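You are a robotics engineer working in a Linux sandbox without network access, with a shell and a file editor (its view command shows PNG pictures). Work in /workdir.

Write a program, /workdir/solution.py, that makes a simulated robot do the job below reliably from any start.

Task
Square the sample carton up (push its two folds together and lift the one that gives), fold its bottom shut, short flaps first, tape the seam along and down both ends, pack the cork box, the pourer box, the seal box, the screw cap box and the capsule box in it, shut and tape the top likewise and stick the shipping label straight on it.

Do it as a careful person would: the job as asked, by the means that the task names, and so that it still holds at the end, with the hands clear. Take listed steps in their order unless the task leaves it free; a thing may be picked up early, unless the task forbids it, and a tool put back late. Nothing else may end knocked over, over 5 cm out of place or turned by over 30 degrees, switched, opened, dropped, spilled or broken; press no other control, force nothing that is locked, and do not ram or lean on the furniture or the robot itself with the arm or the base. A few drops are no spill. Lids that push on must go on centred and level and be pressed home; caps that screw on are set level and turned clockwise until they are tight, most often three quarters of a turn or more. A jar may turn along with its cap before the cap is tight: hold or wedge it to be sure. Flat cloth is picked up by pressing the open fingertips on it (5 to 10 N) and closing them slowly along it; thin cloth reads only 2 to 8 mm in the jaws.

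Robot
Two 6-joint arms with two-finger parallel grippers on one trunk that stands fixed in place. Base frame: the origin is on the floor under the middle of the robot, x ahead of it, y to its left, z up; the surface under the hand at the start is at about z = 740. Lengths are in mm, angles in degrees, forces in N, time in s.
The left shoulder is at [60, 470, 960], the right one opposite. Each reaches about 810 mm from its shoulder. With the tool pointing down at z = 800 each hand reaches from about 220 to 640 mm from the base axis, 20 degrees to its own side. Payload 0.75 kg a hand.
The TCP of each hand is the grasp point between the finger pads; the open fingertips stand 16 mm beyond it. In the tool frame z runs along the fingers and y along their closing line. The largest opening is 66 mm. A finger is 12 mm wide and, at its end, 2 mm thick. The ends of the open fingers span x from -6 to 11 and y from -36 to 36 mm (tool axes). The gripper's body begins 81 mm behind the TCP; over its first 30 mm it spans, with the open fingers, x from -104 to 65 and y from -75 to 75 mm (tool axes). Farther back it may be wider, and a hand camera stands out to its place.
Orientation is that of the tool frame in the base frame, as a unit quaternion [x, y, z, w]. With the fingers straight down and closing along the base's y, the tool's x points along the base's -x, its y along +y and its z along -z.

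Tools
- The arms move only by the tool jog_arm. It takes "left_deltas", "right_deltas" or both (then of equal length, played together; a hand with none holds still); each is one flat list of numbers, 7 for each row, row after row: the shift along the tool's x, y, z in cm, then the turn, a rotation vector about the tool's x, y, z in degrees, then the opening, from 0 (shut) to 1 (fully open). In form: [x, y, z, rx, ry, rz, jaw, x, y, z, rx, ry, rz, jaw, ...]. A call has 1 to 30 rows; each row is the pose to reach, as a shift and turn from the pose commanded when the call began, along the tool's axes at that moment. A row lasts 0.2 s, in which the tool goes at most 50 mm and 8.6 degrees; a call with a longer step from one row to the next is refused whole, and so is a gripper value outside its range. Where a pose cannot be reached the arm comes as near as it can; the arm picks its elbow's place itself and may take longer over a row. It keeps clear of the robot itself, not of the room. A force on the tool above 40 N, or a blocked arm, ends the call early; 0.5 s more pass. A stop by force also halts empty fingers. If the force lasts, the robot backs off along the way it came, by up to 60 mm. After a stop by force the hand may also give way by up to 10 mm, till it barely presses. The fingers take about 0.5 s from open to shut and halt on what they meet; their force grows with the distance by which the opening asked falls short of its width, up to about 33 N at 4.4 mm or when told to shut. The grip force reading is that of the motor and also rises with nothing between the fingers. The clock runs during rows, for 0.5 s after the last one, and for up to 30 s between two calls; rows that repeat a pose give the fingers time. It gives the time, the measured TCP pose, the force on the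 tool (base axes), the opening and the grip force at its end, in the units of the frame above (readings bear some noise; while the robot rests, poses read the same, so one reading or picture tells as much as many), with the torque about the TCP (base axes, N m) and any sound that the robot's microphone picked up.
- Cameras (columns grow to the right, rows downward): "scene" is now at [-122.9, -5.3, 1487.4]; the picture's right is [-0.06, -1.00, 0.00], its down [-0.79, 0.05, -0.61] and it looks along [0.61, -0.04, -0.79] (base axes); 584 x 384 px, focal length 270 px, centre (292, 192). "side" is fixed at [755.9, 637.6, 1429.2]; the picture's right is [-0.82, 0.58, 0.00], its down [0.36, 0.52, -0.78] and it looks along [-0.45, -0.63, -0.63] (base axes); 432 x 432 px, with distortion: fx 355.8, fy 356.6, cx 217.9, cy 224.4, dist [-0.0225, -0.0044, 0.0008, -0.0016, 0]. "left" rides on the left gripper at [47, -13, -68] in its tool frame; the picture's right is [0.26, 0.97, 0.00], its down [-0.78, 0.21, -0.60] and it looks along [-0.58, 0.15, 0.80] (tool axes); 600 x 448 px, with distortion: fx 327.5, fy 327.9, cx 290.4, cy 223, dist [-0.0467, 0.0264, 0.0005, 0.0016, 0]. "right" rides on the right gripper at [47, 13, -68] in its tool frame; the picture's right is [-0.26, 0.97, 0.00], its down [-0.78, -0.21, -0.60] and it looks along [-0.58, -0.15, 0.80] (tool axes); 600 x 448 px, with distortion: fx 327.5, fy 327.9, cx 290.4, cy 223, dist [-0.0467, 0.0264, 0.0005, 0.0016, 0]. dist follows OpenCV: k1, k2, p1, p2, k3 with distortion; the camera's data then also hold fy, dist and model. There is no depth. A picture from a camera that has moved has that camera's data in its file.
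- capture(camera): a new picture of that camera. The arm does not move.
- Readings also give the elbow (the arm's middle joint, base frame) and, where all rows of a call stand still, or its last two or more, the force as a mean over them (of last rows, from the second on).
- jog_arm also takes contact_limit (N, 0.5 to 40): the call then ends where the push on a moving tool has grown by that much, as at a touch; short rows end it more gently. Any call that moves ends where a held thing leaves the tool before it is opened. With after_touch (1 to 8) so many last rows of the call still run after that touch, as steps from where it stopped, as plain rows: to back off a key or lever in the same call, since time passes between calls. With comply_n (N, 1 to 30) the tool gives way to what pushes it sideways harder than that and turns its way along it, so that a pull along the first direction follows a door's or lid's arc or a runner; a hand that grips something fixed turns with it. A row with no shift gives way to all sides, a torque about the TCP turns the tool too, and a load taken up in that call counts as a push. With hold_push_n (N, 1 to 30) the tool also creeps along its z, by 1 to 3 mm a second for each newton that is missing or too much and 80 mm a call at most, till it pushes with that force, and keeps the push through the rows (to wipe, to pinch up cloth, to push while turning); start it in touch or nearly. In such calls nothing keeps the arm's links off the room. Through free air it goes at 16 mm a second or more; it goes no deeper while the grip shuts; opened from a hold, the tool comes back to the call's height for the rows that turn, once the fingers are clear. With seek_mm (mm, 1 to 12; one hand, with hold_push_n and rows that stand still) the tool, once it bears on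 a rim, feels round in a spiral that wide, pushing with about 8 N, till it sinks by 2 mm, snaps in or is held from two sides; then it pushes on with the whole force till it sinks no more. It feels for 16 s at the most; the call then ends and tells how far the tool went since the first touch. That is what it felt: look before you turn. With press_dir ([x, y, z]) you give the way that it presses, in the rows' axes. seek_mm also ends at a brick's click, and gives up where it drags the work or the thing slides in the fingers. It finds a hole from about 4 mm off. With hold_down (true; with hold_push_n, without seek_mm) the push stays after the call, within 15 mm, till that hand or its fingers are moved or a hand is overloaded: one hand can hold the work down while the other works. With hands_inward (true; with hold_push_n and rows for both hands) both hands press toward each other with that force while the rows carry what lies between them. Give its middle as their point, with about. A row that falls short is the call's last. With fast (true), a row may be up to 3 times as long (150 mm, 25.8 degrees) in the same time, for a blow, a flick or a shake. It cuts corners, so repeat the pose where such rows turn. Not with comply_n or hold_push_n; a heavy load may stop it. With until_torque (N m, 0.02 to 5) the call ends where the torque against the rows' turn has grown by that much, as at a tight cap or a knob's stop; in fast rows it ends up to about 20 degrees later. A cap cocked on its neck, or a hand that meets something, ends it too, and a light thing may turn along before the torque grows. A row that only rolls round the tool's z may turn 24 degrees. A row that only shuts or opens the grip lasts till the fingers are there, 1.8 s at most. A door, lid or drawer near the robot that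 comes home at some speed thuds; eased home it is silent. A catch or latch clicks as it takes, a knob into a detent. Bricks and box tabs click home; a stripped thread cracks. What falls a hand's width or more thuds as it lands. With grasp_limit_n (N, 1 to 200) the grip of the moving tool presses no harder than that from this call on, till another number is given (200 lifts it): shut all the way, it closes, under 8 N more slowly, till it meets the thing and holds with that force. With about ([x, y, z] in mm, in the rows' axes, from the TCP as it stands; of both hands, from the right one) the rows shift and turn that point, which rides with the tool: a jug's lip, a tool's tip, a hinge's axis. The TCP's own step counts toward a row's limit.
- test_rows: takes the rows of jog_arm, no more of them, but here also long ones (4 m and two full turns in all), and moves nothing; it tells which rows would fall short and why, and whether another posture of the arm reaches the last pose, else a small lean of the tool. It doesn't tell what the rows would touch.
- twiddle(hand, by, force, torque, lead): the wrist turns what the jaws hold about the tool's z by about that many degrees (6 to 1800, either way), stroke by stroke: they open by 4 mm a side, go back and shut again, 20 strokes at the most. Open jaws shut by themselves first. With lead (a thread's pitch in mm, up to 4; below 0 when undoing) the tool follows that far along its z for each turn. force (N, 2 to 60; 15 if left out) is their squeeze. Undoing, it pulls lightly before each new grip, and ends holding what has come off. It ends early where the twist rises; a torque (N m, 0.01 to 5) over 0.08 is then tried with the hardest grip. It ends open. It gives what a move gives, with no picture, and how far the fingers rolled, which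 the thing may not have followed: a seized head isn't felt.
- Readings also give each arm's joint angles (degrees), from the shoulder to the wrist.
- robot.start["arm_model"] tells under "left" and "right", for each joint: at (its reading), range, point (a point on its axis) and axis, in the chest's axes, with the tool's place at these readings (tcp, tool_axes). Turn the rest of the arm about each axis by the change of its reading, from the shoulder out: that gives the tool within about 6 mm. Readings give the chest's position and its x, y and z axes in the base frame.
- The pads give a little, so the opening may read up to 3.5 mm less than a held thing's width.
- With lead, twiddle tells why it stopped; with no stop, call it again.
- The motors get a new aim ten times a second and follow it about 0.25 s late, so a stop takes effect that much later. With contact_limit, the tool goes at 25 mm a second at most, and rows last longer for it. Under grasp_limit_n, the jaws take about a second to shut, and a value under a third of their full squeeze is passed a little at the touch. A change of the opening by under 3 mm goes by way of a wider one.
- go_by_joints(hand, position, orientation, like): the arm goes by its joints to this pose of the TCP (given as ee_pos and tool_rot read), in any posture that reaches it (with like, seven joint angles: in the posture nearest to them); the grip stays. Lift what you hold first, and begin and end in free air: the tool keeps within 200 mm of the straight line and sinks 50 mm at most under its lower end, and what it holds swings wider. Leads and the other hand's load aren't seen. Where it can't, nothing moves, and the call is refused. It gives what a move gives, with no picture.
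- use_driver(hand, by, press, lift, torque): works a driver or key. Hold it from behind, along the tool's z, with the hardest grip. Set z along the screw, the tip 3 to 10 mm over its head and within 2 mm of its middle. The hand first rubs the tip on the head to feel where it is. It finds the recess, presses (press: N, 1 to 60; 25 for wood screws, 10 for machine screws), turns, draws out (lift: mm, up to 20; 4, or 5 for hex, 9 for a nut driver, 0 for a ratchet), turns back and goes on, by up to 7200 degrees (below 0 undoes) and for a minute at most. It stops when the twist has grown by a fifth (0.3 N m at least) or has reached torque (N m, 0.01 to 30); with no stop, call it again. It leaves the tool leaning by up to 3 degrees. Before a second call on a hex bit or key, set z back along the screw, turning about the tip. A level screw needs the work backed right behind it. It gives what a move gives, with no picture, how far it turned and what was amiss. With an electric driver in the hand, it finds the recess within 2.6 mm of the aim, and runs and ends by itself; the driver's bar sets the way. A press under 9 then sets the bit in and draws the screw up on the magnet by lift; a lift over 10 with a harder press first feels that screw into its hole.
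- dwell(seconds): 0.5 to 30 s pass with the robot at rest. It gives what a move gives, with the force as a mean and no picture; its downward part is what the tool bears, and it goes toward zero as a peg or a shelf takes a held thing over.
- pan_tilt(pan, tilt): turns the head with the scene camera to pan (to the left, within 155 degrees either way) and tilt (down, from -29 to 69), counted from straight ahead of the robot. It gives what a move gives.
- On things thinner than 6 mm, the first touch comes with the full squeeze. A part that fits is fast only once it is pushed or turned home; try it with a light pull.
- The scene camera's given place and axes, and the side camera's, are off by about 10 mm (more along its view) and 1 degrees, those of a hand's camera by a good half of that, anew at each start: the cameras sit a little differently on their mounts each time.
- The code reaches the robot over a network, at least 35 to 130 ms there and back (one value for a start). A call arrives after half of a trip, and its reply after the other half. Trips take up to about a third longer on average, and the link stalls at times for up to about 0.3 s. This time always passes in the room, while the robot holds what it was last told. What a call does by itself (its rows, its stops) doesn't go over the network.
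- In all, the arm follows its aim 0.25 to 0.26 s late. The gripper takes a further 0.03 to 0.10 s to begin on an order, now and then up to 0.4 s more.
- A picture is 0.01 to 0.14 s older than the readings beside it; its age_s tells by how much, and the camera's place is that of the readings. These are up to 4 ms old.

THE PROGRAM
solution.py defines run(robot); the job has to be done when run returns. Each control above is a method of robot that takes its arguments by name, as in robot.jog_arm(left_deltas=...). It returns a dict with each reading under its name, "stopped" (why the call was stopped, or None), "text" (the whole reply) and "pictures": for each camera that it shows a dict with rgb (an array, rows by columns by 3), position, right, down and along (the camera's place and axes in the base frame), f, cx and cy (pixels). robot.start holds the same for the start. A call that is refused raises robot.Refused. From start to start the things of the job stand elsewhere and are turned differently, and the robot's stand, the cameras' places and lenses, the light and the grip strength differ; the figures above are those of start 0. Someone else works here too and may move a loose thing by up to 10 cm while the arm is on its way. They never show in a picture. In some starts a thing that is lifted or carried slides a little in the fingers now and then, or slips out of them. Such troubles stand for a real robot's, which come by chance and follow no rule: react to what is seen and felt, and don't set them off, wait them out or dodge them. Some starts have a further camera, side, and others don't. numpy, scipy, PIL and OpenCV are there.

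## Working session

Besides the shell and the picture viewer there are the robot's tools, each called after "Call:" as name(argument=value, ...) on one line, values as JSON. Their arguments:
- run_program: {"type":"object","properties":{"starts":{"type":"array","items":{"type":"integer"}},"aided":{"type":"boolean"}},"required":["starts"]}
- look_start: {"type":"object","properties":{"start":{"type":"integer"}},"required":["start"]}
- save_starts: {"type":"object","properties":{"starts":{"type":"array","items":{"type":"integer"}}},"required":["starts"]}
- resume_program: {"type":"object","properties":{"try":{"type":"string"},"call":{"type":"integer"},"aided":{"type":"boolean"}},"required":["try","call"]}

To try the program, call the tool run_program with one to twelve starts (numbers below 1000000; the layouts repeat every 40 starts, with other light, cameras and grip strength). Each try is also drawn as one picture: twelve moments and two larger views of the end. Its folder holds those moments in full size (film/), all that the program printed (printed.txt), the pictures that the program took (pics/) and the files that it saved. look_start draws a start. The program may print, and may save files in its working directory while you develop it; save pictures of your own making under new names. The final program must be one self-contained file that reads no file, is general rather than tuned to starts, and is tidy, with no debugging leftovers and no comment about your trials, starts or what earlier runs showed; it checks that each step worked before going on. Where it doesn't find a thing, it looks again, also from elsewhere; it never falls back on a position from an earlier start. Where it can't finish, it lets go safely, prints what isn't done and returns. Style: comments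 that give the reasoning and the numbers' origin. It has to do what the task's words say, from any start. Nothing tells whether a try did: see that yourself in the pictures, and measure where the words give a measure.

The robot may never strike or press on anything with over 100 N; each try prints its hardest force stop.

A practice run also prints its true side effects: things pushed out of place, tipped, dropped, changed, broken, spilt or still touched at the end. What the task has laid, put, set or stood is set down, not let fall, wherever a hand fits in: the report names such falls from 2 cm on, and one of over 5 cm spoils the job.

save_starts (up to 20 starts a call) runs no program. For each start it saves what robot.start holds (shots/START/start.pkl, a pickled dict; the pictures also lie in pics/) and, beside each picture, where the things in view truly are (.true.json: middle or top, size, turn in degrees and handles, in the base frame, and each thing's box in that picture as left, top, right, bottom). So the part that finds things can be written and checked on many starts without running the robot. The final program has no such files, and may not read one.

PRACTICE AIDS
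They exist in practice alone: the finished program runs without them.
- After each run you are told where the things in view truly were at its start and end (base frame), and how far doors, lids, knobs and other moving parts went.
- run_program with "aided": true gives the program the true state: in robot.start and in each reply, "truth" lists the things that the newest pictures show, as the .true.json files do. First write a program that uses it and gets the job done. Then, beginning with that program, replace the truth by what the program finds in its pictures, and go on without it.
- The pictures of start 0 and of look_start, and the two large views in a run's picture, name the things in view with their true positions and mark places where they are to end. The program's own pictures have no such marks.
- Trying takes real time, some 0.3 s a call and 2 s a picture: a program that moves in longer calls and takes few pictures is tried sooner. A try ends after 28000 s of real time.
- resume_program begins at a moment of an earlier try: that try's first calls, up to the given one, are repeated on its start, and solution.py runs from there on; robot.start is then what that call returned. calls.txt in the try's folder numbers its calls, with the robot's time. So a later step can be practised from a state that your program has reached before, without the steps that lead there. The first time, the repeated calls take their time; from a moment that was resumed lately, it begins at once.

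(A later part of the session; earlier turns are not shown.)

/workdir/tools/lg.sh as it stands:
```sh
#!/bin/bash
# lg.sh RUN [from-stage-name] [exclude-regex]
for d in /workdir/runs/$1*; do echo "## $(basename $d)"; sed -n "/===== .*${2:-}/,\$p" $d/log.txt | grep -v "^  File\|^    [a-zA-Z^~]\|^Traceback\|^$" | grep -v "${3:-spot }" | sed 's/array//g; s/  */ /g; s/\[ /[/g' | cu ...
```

Call:
resume_program(try="072_start10", call=248, aided=true)

```text
start 10: the program ran to its end; ended at 462 s after 48 calls; force stops 1, the hardest at 43 N; side effects: carton gun is still touched; sample carton back bottom is still touched; sample carton front bottom is still touched; picture: runs/073_start10/film.png
truly, at the start (base frame, mm): sample carton middle [414.0, -164.0, 742.0], turned -87.0 degrees; cork box middle [443.0, 165.0, 759.0], turned -163.0 degrees; sample carton inside top [369.0, -167.0, 828.0], turned -87.0 degrees; pourer box middle [429.0, 56.0, 760.0], turned -40.0 degrees; seal box middle [549.0, 268.0, 757.0], turned 93.0 degrees; screw cap box middle [306.0, 205.0, 758.0], turned 39.0 degrees; capsule box middle [380.0, 312.0, 760.0], turned 1.0 degrees; shipping label middle [603.0, 74.0, 815.0], turned -54.0 degrees; label feeder middle [624.0, 89.0, 777.0], turned -54.0 degrees; sample carton left bottom flap middle [322.0, -134.0, 749.0], turned to 0.0 degrees (shut 90.0, open 0.0); sample carton front bottom flap middle [320.0, -170.0, 742.0], turned to 0.0 degrees (shut 90.0, open 0.0); sample carton left wall middle [412.0, -129.0, 749.0], turned to 2.0 degrees (shut 90.0, open 0.0); sample carton left top flap middle [502.0, -124.0, 749.0], turned to 0.0 degrees (shut 90.0, open 0.0); sample carton back bottom flap middle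 [330.0, -339.0, 752.0], turned to 0.0 degrees (shut 90.0, open 0.0); sample carton front top flap middle [508.0, -159.0, 742.0], turned to 0.0 degrees (shut 90.0, open 0.0); sample carton back wall middle [423.0, -334.0, 752.0], turned to 178.0 degrees (shut 90.0, open 0.0)
truly, at the end (base frame, mm): sample carton middle [255.0, -67.0, 876.0], turned -49.0 degrees; cork box middle [443.0, 165.0, 759.0], turned -163.0 degrees; sample carton inside top [321.0, -10.0, 921.0], turned -49.0 degrees; pourer box middle [457.0, 380.0, 760.0], turned 120.0 degrees; seal box middle [549.0, 268.0, 757.0], turned 93.0 degrees; screw cap box middle [306.0, 205.0, 758.0], turned 39.0 degrees; capsule box middle [380.0, 312.0, 760.0], turned 1.0 degrees; shipping label middle [603.0, 74.0, 815.0], turned -54.0 degrees; sample carton right bottom flap middle [373.0, -69.0, 924.0], turned to 88.6 degrees (shut 90.0, open 0.0); red tape gun middle [394.0, -216.0, 1048.0], turned 161.0 degrees; sample carton right wall middle [401.0, -101.0, 876.0], turned to 89.8 degrees (shut 90.0, open 0.0); sample carton front bottom flap middle [286.0, -40.0, 942.0], turned to 70.3 degrees (shut 90.0, open 0.0); sample carton back bottom flap middle [356.0, 21.0, 943.0], turned to 68.1 degrees (shut 90.0, open 0.0); sample carton back wall middle [387.0, 47.0, 876.0], turned to 90.2 degrees (shut 90.0, open 0.0); sample carton right top flap middle [401.0, -102.0, 787.0], turned to -0.0 degrees (shut 90.0, open 0.0); sample carton left bottom flap middle [269.0, 50.0, 924.0], turned to 88.7 degrees (shut 90.0, open 0.0)
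truly, parts that move: sample carton left bottom flap turns from 90 (shut) to 0 (open) degrees: 0 at the start, 0 to 115.3 on the way, 88.7 at the end; sample carton front bottom flap turns from 90 (shut) to 0 (open) degrees: 0 at the start, -0.4 to 90.3 on the way, 70.3 at the end; sample carton left wall turns from 90 (shut) to 0 (open) degrees: 2 at the start, 2 to 90.6 on the way, 89.9 at the end; sample carton left top flap turns from 90 (shut) to 0 (open) degrees: 0 at the start, 0 to 0 on the way, 0 at the end; sample carton back bottom flap turns from 90 (shut) to 0 (open) degrees: 0 at the start, -0.2 to 90.3 on the way, 68.1 at the end; sample carton front top flap turns from 90 (shut) to 0 (open) degrees: 0 at the start, -0.2 to 0 on the way, -0.2 at the end; sample carton back wall turns from 90 (shut) to 0 (open) degrees: 178 at the start, 89.4 to 178 on the way, 90.2 at the end; sample carton right wall turns from 90 (shut) to 0 (open) degrees: 84.7 at the start, 84.7 to 90.6 on the way, 89.8 at the end
FAILED seal Stuck('the flap does not give')
```

```bash
cd /workdir && W=200 tools/lg.sh 073 seal | sed 's/lF[^ ]* //'
```

```text
## 073_start10
248 ===== 8 seal t 389.3 cpu 1
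251 v1 carton [371.9 -195.6 -45.9 0.5 90.2 90. 89.9 89.6] 77.8
251 true c[374, -194, 876] yaw -46.1 tilt 0.2 th 89.9 [87, 87, 50, 51]
260 v5 gun in hand [39.5 -197.2 1.3] 50.4
260 true gun off [0.7 0.2 -3. ] opening 21.8 12.2
263 v7 gun in hand [39.5 -197.2 1. ] 48.7
263 true gun off [0.7 0. -3.6] opening 21.6 32.3
268 v9 gun in hand [35.2 -196.1 0.5] 33.9
268 true gun off [-0.4 1.8 -3.3] opening 21.6 32.5
269 watch near 152 -55 lag [-1. 1. 1.] bias [0. 0. 0.] rF[0,0,0][0,-2,-1] c[374, -194, 876] yaw -46.1 tilt 0.1 th 89.9 [87, 87, 50, 51]
271 watch wall 136 -40 lag [34. -5. -25.] bias [-1. 1. 1.] rF[0,0,-1][-19,26,25] c[344, -162, 876] yaw -45.5 tilt 0.0 th 89.9 [87, 87, 50, 51]
273 watch wall 136 -12 lag [37. -2. -6.] bias [-1. -3. -19.] rF[0,-1,-1][-20,28,26] c[344, -162, 876] yaw -45.4 tilt 0.0 th 89.9 [87, 87, 50, 51]
276 v14 gun in hand [39.9 -200.9 0. ] 30.6
276 true gun off [4.1 0.1 -4.4] opening 21.6 31.9
277 watch over 108 24 lag [13. 2. 20.] bias [-1. -5. -24.] rF[-1,1,-1][-6,10,4] c[342, -160, 876] yaw -45.6 tilt 0.1 th 89.9 [87, 87, 50, 51]
280 v17 gun in hand [39.2 -200.7 -0.7] 29.8
280 true gun off [3.2 0.3 -4.7] opening 21.6 32.7
281 watch top 80 14 lag [1. 18. 29.] bias [9. -3. -8.] rF[0,0,0][-17,-3,-21] c[327, -145, 876] yaw -46.5 tilt 0.1 th 89.9 [87, 87, 50, 51]
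284 v20 gun in hand [35.6 -199.6 -1.5] 29.1
284 true gun off [2.8 -0. -4.1] opening 21.6 32.5
285 watch top 40 14 lag [-8. 4. 30.] bias [10. 11. -8.] rF[-1,1,0][-12,-9,-22] c[320, -104, 882] yaw -39.9 tilt 3.7 th 89.9 [87, 87, 50, 51]
288 v23 gun in hand [40.8 -199.2 -1.3] 31.1
288 true gun off [2.9 -1. -5.1] opening 21.8 32.1
289 watch top -15 14 lag [3. 0. 31.] bias [3. 14. -8.] rF[-1,0,1][-15,-5,-23] c[319, -29, 876] yaw -50.5 tilt 0.0 th 89.9 [87, 87, 50, 51]
290 v24 steady the carton (-70, -60, 35, 180) 18.9
294 REPLY stopped in row 6 (left hand): the force on the tool passed its limit at 43 N (the readings are from after the stop); the commanded pose is now the measured one []
 ~~~~~~~~~~~~~~~^^
arms.Stuck: the flap does not give
```

```bash
cd /workdir; wc -l src/*.py dev/*.py tools/*; cat solution.py; cat dev/dbg4.py
```

```text
   149 src/arms.py
    97 src/body.py
   102 src/carry.py
   119 src/flaps.py
   105 src/handle.py
   101 src/job.py
   119 src/kin.py
    52 src/label.py
   229 src/look.py
   163 src/pack.py
   133 src/plan.py
    56 src/shapes.py
   209 src/sight.py
   200 src/square.py
    59 dev/arm0.py
   154 dev/arms.py
    55 dev/body.py
    30 dev/cam0.py
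    88 dev/dbg.py
   102 dev/dbg2.py
    22 dev/dbg3.py
    38 dev/dbg4.py
    89 dev/kin.py
    36 dev/mock.py
    32 dev/off.py
     4 tools/crop.sh
     8 tools/ed.py
     5 tools/last.sh
     3 tools/lg.sh
    12 tools/mont.py
     4 tools/pick.sh
     3 tools/tail.sh
     8 tools/truth.py
     6 tools/up.py
    15 tools/vw.py
  2607 total
import sys; sys.path.insert(0,'/workdir/dev')
from dbg4 import *
def run(robot):
    stages(robot,8,9,ck='072_start10_s7',watching=('seal','turn_over'))
"""stage runner with checkpoints and truth logging"""
import sys; sys.path[:0]=['/workdir/src','/workdir/dev']
import os; os.environ['OMP_NUM_THREADS']=os.environ['OPENBLAS_NUM_THREADS']='1'
from dbg3 import *
from job import *
import traceback
cv2.setNumThreads(1)
STAGES=['survey','lay_out','make_room','open_up','stand_up','close_bottom','shift','press_shut','seal','turn_over','fill','shift','fold_flaps','seal','label']
def truth_line(truth):
    try:
        C,F,th=true_carton(truth)
        return f"c{F[:3,3].round().astype(int).tolist()} yaw {C.yaw:.1f} tilt {np.degrees(np.arccos(min(1,abs(F[2,1])))):.1f} th {th:.1f} {np.round(C.flaps).astype(int).tolist()}"
    except Exception as e: return 'no truth'
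class L(Logged,Job):
    watching=()
    def watch(s,tag):
        line=' '.join(f"{h[0]}F{force_at(s,h).round().astype(int).tolist()}{(apply(s.tcp(h),s.point[h])-apply(s.want(h),s.point[h])).round().astype(int).tolist()}".replace(' ','') for h in HANDS)
        if s.stage_name in s.watching or 'all' in s.watching:
            s.view('scene'); line+=' '+truth_line(s.truth)
        log(s.calls,'  watch',tag,line)
    def sight_gun(s):
        Job.sight_gun(s); g=[t for t in s.truth or [] if 'gun' in t['name']]
        if g: log(s.calls,'   true gun off',(apply(s.gun@inv(s.tcp('right')),g[0]['centre'])-[-142,-52,0]).round(1),'opening',s.opening('right'),s.last['right_gripper_force'])
    def fit_carton(s,views,*a):
        f=Job.fit_carton(s,views,*a)
        if s.truth: log(s.calls,'   true',truth_line(s.truth))
        return f
def stages(robot,first=0,last=99,ck=None,cls=L,watching=(),todo=None):
    A=load(cls,robot,ck) if ck else cls(robot)
    A.watching=watching
    for i,name in enumerate(STAGES):
        if not first<=i<=last: continue
        A.stage_name=name; log(A.calls,'=====',i,name,'t',A.last['t'],'cpu',round(time.process_time()))
        try: getattr(A,name)()
        except Exception as e:
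            log(traceback.format_exc()); print('FAILED',name,repr(e)); break
        save(A,f's{i}')
    return A
```

```bash
cd /workdir; cat src/handle.py src/job.py
```

```text
from flaps import *

def grip_on_gun(slant, at=-194, deep=3):
    return pose([at, -34, deep], tool([cosd(slant), 0, sind(slant)], ydir=[0, 1, 0]))

HUNG = np.array([36.5, -194, 3])
GUN_TAKEN, GUN_HUNG, GUN_WEIGHT = grip_on_gun(50), grip_on_gun(*HUNG), 3.0
GUN_PARTS = moved(inv(gun_frame([0, 0, 0])) @ on_table([0, 0, 0]), THINGS["gun"].parts)

def gun_over(C, u, z, lean, v=0):
    """The gun with its roller at (u, v, z) of the carton, on its way toward -u; lean 0 is nose down, above 0 the handle trails."""
    a, b = -cosd(lean) * UP - sind(lean) * C.u, sind(lean) * UP - cosd(lean) * C.u
    return pose(C.at(u, v, z), np.column_stack([a, b, np.cross(a, b)]))

Stage = namedtuple("Stage", "name free stops")
IN_AIR, ON_WALL, ON_TOP = np.ones(3), np.array([0, 1, 1]), np.array([1, 1, 0])

def tape_way(first, second):
    """The roller's way in stages. Each stop is (u, z, lean, rock, push along u, push upward); first and second are the leans on the two end walls."""
    top = lambda u, lean: Stage("top", ON_TOP, [(u, 14, lean, -3.5, -2.5, -8)])
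    return [Stage("near", IN_AIR, [(152, -55, first, 0, 0, 0)]),
            Stage("wall", ON_WALL, [(137, -55, first, 0, 0, 0), (136, -55, first, -4.5, -8, 0), (136, -40, first, -5, -8, 2)]),
            Stage("wall", ON_WALL, [(136, -12, first, -5, -8, 2)]),
            Stage("over", IN_AIR, [(136, 2, first, -4.5, -6, 2), (132, 16, first - 8, -3, -3, 2), (122, 24, 24, -3, -2.5, 1), (108, 24, 8, -3, -2.5, 0)]),
            Stage("top", ON_TOP, [(107, 14, 4, -3, -2.5, 0), (100, 14, 0, -3.5, -2.5, -8), (80, 14, 0, -3.5, -2.5, -8)]),
            top(40, 0), top(-15, 0), top(-65, -10), top(-112, -20),
            Stage("round", IN_AIR, [(-116, 14, -20, -3, -2.5, 0), (-122, 22, -35, -2, -2, 0), (-140, 14, -50, -2, -1.5, -1), (-146, -10, second, -2, 0, -2)]),
            Stage("wall", ON_WALL, [(-136, -12, second, -1, 0, -2), (-136, -16, second, 1, 8, -2), (-136, -35, second, 1, 8, -2)]),
            Stage("wall", ON_WALL, [(-136, -62, second, 1, 8, -2)]),
            Stage("cut", IN_AIR, [(-137, -62, second, 0, 0, 0), (-146, -62, -38, 0, 0, 0), (-200, -60, -33, 0, 0, 0), (-230, -30, -28, 0, 0, 0)])]

def steadying(C, u, azimuth, pitch, roll):
    return tip_at(C.at(u, 62, CARD / 2), aimed(C.yaw + azimuth, pitch, roll))

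class Taper(Folder):
    def take_gun(self):
        h, frame = "right", lambda: gun_frame(self.where["gun"])
        way = self.approach(lambda: {h: [shifted(frame() @ GUN_TAKEN, z * UP) for z in (60, 0, 110)]}, {h: 0.8}, frame, lambda views: self.follow("gun", h, views))[h]
        self.lead("the way to the gun", right=way[:2], step=12)
        self.grip(right=0.0, hold=5, opts=dict(grasp_limit_n=13))
        self.gun_home = self.where["gun"]
        self.take("gun")
        self.hang_gun(HUNG)
        self.lead("the gun", right=way[2], step=10)
        self.sight_gun()
        self.grip(right=0.0, hold=3, opts=dict(grasp_limit_n=200))
        self.sight_gun()

    def sight_gun(self):
        views, T = self.glance("right"), self.tcp("right")
        fit = max((refine(views, lambda x: moved(T @ inv(grip_on_gun(*x)), GUN_PARTS), self.hung + [more, 0, 0], np.array([8, 8, 2.0])) for more in (0, 12)), key=lambda fit: fit.support)
        self.note("gun in hand", fit.x.round(1), fit.support * 100)
        if fit.support > 0.5:
            self.hang_gun(fit.x)

    def put_gun_back(self):
        h, T = "right", gun_frame(self.gun_home) @ GUN_TAKEN
        self.go(h, shifted(T, 100 * UP), pace=0.8)
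        self.lead("the table", right=shifted(T, 45 * UP), step=14)
        self.load[h] = (GUN_WEIGHT / 2, self.load[h][1])
        self.lead("the table", right=shifted(T, UP), step=8, hold=1)
        self.held[h], self.load[h], self.point[h] = np.zeros((0, 3)), None, np.array([0, 0, 16.0])
        self.grip(right=0.7)
        self.lead("the gun", right=shifted(T, 60 * UP), step=15)
        self.put("gun", self.gun_home)
        self.follow("gun", h, self.glance(h))

    def hang_gun(self, x):
        self.hung, g = x, grip_on_gun(*x)
        self.gun, self.held["right"] = g, apply(inv(g), skin(GUN, 30))
        self.load["right"], self.point["right"] = (GUN_WEIGHT, apply(inv(g), [-110, -50, 0])), inv(g)[:3, 3]

    def roll(self, stage):
        C = self.carton
        holds = [swung(self.gun, self.gun[:3, 3], UP, -rock) for *_, rock, _, _ in stage.stops]
        stops = [Stop(shifted(gun_over(C, u, z, lean), C.T[:3, :3] @ self.bias) @ g, along * C.u + up * UP) for (u, z, lean, _, along, up), g in zip(stage.stops, holds)]
        self.lead("the tape", right=stops, step=8, deg=5)
        u, z = stage.stops[-1][:2]
        lag = ([u, 0, z] - apply(inv(C.T), (self.tcp("right") @ inv(holds[-1]))[:3, 3]))
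        if stage.name in ("near", "over", "top", "round", "cut"):
            self.sight_gun()
        self.watch(f"{stage.name} {u} {z} lag {lag.round()} bias {self.bias.round()}")
        lag = lag * stage.free
        if np.linalg.norm(lag) > 28:
            raise Stuck("the tape gun's roller is caught")
        self.bias = self.bias + 0.8 * lag

    def steady(self):
        C, h = self.carton, "left"
        self.lead("the flap", left=[Stop(push=FREE), Stop(shifted(self.want(h), 25 * UP), jaw=0.0)], step=14)
        way = lambda o: [shifted(steadying(C, *o), z * UP) for z in (25, 3)]
        options = sorted(((-70, az, pitch, roll) for az in (-60, -50, -70) for pitch in (35, 45) for roll in (0, 180)),
                         key=lambda o: gap(way(o)[0], self.want(h))[1] > 120)
        above, on = way(self.choose("steady the carton", options, lambda o, floor: self.ease(h, way(o))))
        self.go(h, above)
        self.lead("the flap", left=[on, Stop(push=-10 * UP)], step=12)

    def tape(self):
        way = tape_way(45, -58)
        self.go("right", gun_over(self.carton, 165, -45, 45) @ self.gun, pace=0.8)
        self.bias = np.zeros(3)
        for i, stage in enumerate(way):
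            if i == 7:
                self.steady()
            self.roll(stage)
from label import *

def near(x, y, yaw, xs, ys, yaws):
    """Places around this one, the nearest first."""
    steps = sorted(product(xs, ys, yaws), key=lambda d: np.hypot(d[0], d[1]) + 3 * abs(d[2]))
    return [np.add([x, y, yaw], d) for d in steps]

def low_points(poses, opening):
    P = np.vstack([apply(T, hand_points(opening)) for T in poses])
    return P[P[:, 2] < TABLE + 55]

def swept(C, carry, step, margin=0):
    shell = apply(inv(middle(C)), skin([(T, np.add(size, 2 * margin)) for T, size in C.blocks()], step))
    return np.vstack([apply(M, shell) for M in carry.frames])

class Job(Labeller):
    def fixtures(self):
        return Blocks([block for name in ("gun", "label", "leaflet") for block in self.things[name]])

    def rate_taping(self, x, floor):
        C, room = Carton(*x, BOTTOM_UP), self.room(["flat carton", "carton", "gun", *BOXES])
        value = min(self.fixtures().distance(skin(C.blocks(), 40)) - 15, self.inside_table(C.at(-LENGTH / 2, 0, 0)) + 15)
        gun, upright = np.vstack([hand_points(22), apply(inv(GUN_HUNG), skin(GUN, 40))]), Carton(*x, UPRIGHT)
        ways = [[gun_over(D, *stop[:3]) @ GUN_HUNG for stage in tape_way(45, -58) for stop in stage.stops] for D in (C, upright)]
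        checks = [lambda way=way: self.rate("right", way, gun, room, floor) + 6 for way in ways] + [lambda: self.best_press(C, room)[0]]
        return least(value, floor, checks + [lambda h=h: self.best_flap_style(upright, h, 1, room)[0] for h in HANDS])

    def rate_carries(self, carries, value, floor):
        room = self.room(["flat carton", "carton", *BOXES])
        checks = [lambda c=c: self.fixtures().distance(swept(*c, 40)) - 10 for c in carries]
        return least(value, floor, checks + [lambda c=c, h=h: best_of(*self.carry_options(h, *c, room))[0] for c in carries for h in HANDS])

    def to_taping(self, C):
        return shifting(C, self.taping.x, self.taping.y, self.taping.yaw)

    def rate_folding(self, x, floor):
        C, room = Carton(*x, BOTTOM_UP, SPRUNG), self.room(["flat carton", "carton", *BOXES])
        value = least(self.inside_table(C.at(0, -WIDTH / 2, 0)), floor, [lambda h=h: self.best_flap_style(C, h, -1, room)[0] for h in HANDS])
        return self.rate_carries([(C, self.to_taping(C))], value, floor)

    def packing_carries(self, x):
        taped, packing = self.folding.folded(90, 90, 90, 90), Carton(*x, UPRIGHT)
        return [(taped, overturning(taped, packing)), (packing, self.to_taping(packing))]

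    def rate_packing(self, x, floor):
        return self.rate_carries(self.packing_carries(x), self.inside_table(Carton(*x, UPRIGHT).at(0, -40, 0)), floor)

    def lay_out(self):
        """Choose where the carton is taped, folded and packed, and gather the points near the table that it and the left hand will pass."""
        self.taping = Carton(*self.choose("tape the carton", near(370, -190, -47, range(-15, 76, 15), range(-20, 81, 20), range(-10, 11, 5)), self.rate_taping, 10), BOTTOM_UP)
        self.folding = Carton(*self.choose("fold the carton", near(360, -130, -90, range(-30, 61, 15), range(-30, 31, 15), (-5, 0, 5)), self.rate_folding, 10), BOTTOM_UP)
        x = self.choose("pack the carton", near(345, -45, -75, range(-30, 46, 15), range(-30, 31, 15), (-8, 0, 8)), self.rate_packing, 8)
        self.packing, room, points = Carton(*x, UPRIGHT), self.room(["flat carton", *BOXES]), []
        for C, carry in [(self.folding, self.to_taping(self.folding)), *self.packing_carries(x)]:
            P, style = swept(C, carry, 25, 15), best_of(*self.carry_options("left", C, carry, room))[1]
            points += [P[P[:, 2] < TABLE + 50], low_points(poses_of(carry_way("left", carry, *style)), 66)]
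        self.later = np.vstack(points)

    def make_room(self):
        x, reserve = self.flat_place()
        for _ in range(4):
            now, room = self.where["flat carton"], self.room(["flat carton", *BOXES])
            if travel(now, x) < 4 or self.rate_flat(now, -99) > max(reserve - 5, 0):
                x = now
            F, footprints = on_table(x), [skin(bulk("flat carton", y), 25) for y in np.linspace(now, x, 5)]
            ways = [(fold_way(F, "left", self.best_fold(F, "left", room)[1]), 0), (poses_of(raise_way(F, self.folding, "left", self.best_raise(F, "left", room)[1])), 66)]
            self.keep_out = np.vstack([self.later, *footprints, *(low_points(*way) for way in ways)])
            self.clear()
            if x is now:
                return
            self.drag(x)

    def close_bottom(self):
        self.keep_out = self.later
        self.tuck()
        self.fold_flaps()
        self.unhand(*SPRUNG)

    def shift(self):
        self.carry(self.to_taping)

    def seal(self):
        self.follow_carton([self.peek("right", self.carton.at(60, 0, -30), (260, 400)), self.view("scene")])
        self.take_gun()
        self.tape()
        self.put_gun_back()
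        self.unhand(90, 90, 90, 90)

    def turn_over(self):
        self.clear()
        self.carry(lambda C: shifting(C, self.folding.x, self.folding.y, self.folding.yaw))
        self.carry(lambda C: overturning(C, self.packing))

    def fill(self):
        self.park("right")
        for name in BOXES:
            self.pack(name)

    def label(self):
        self.stick_label(self.take_label())
        self.park()
```

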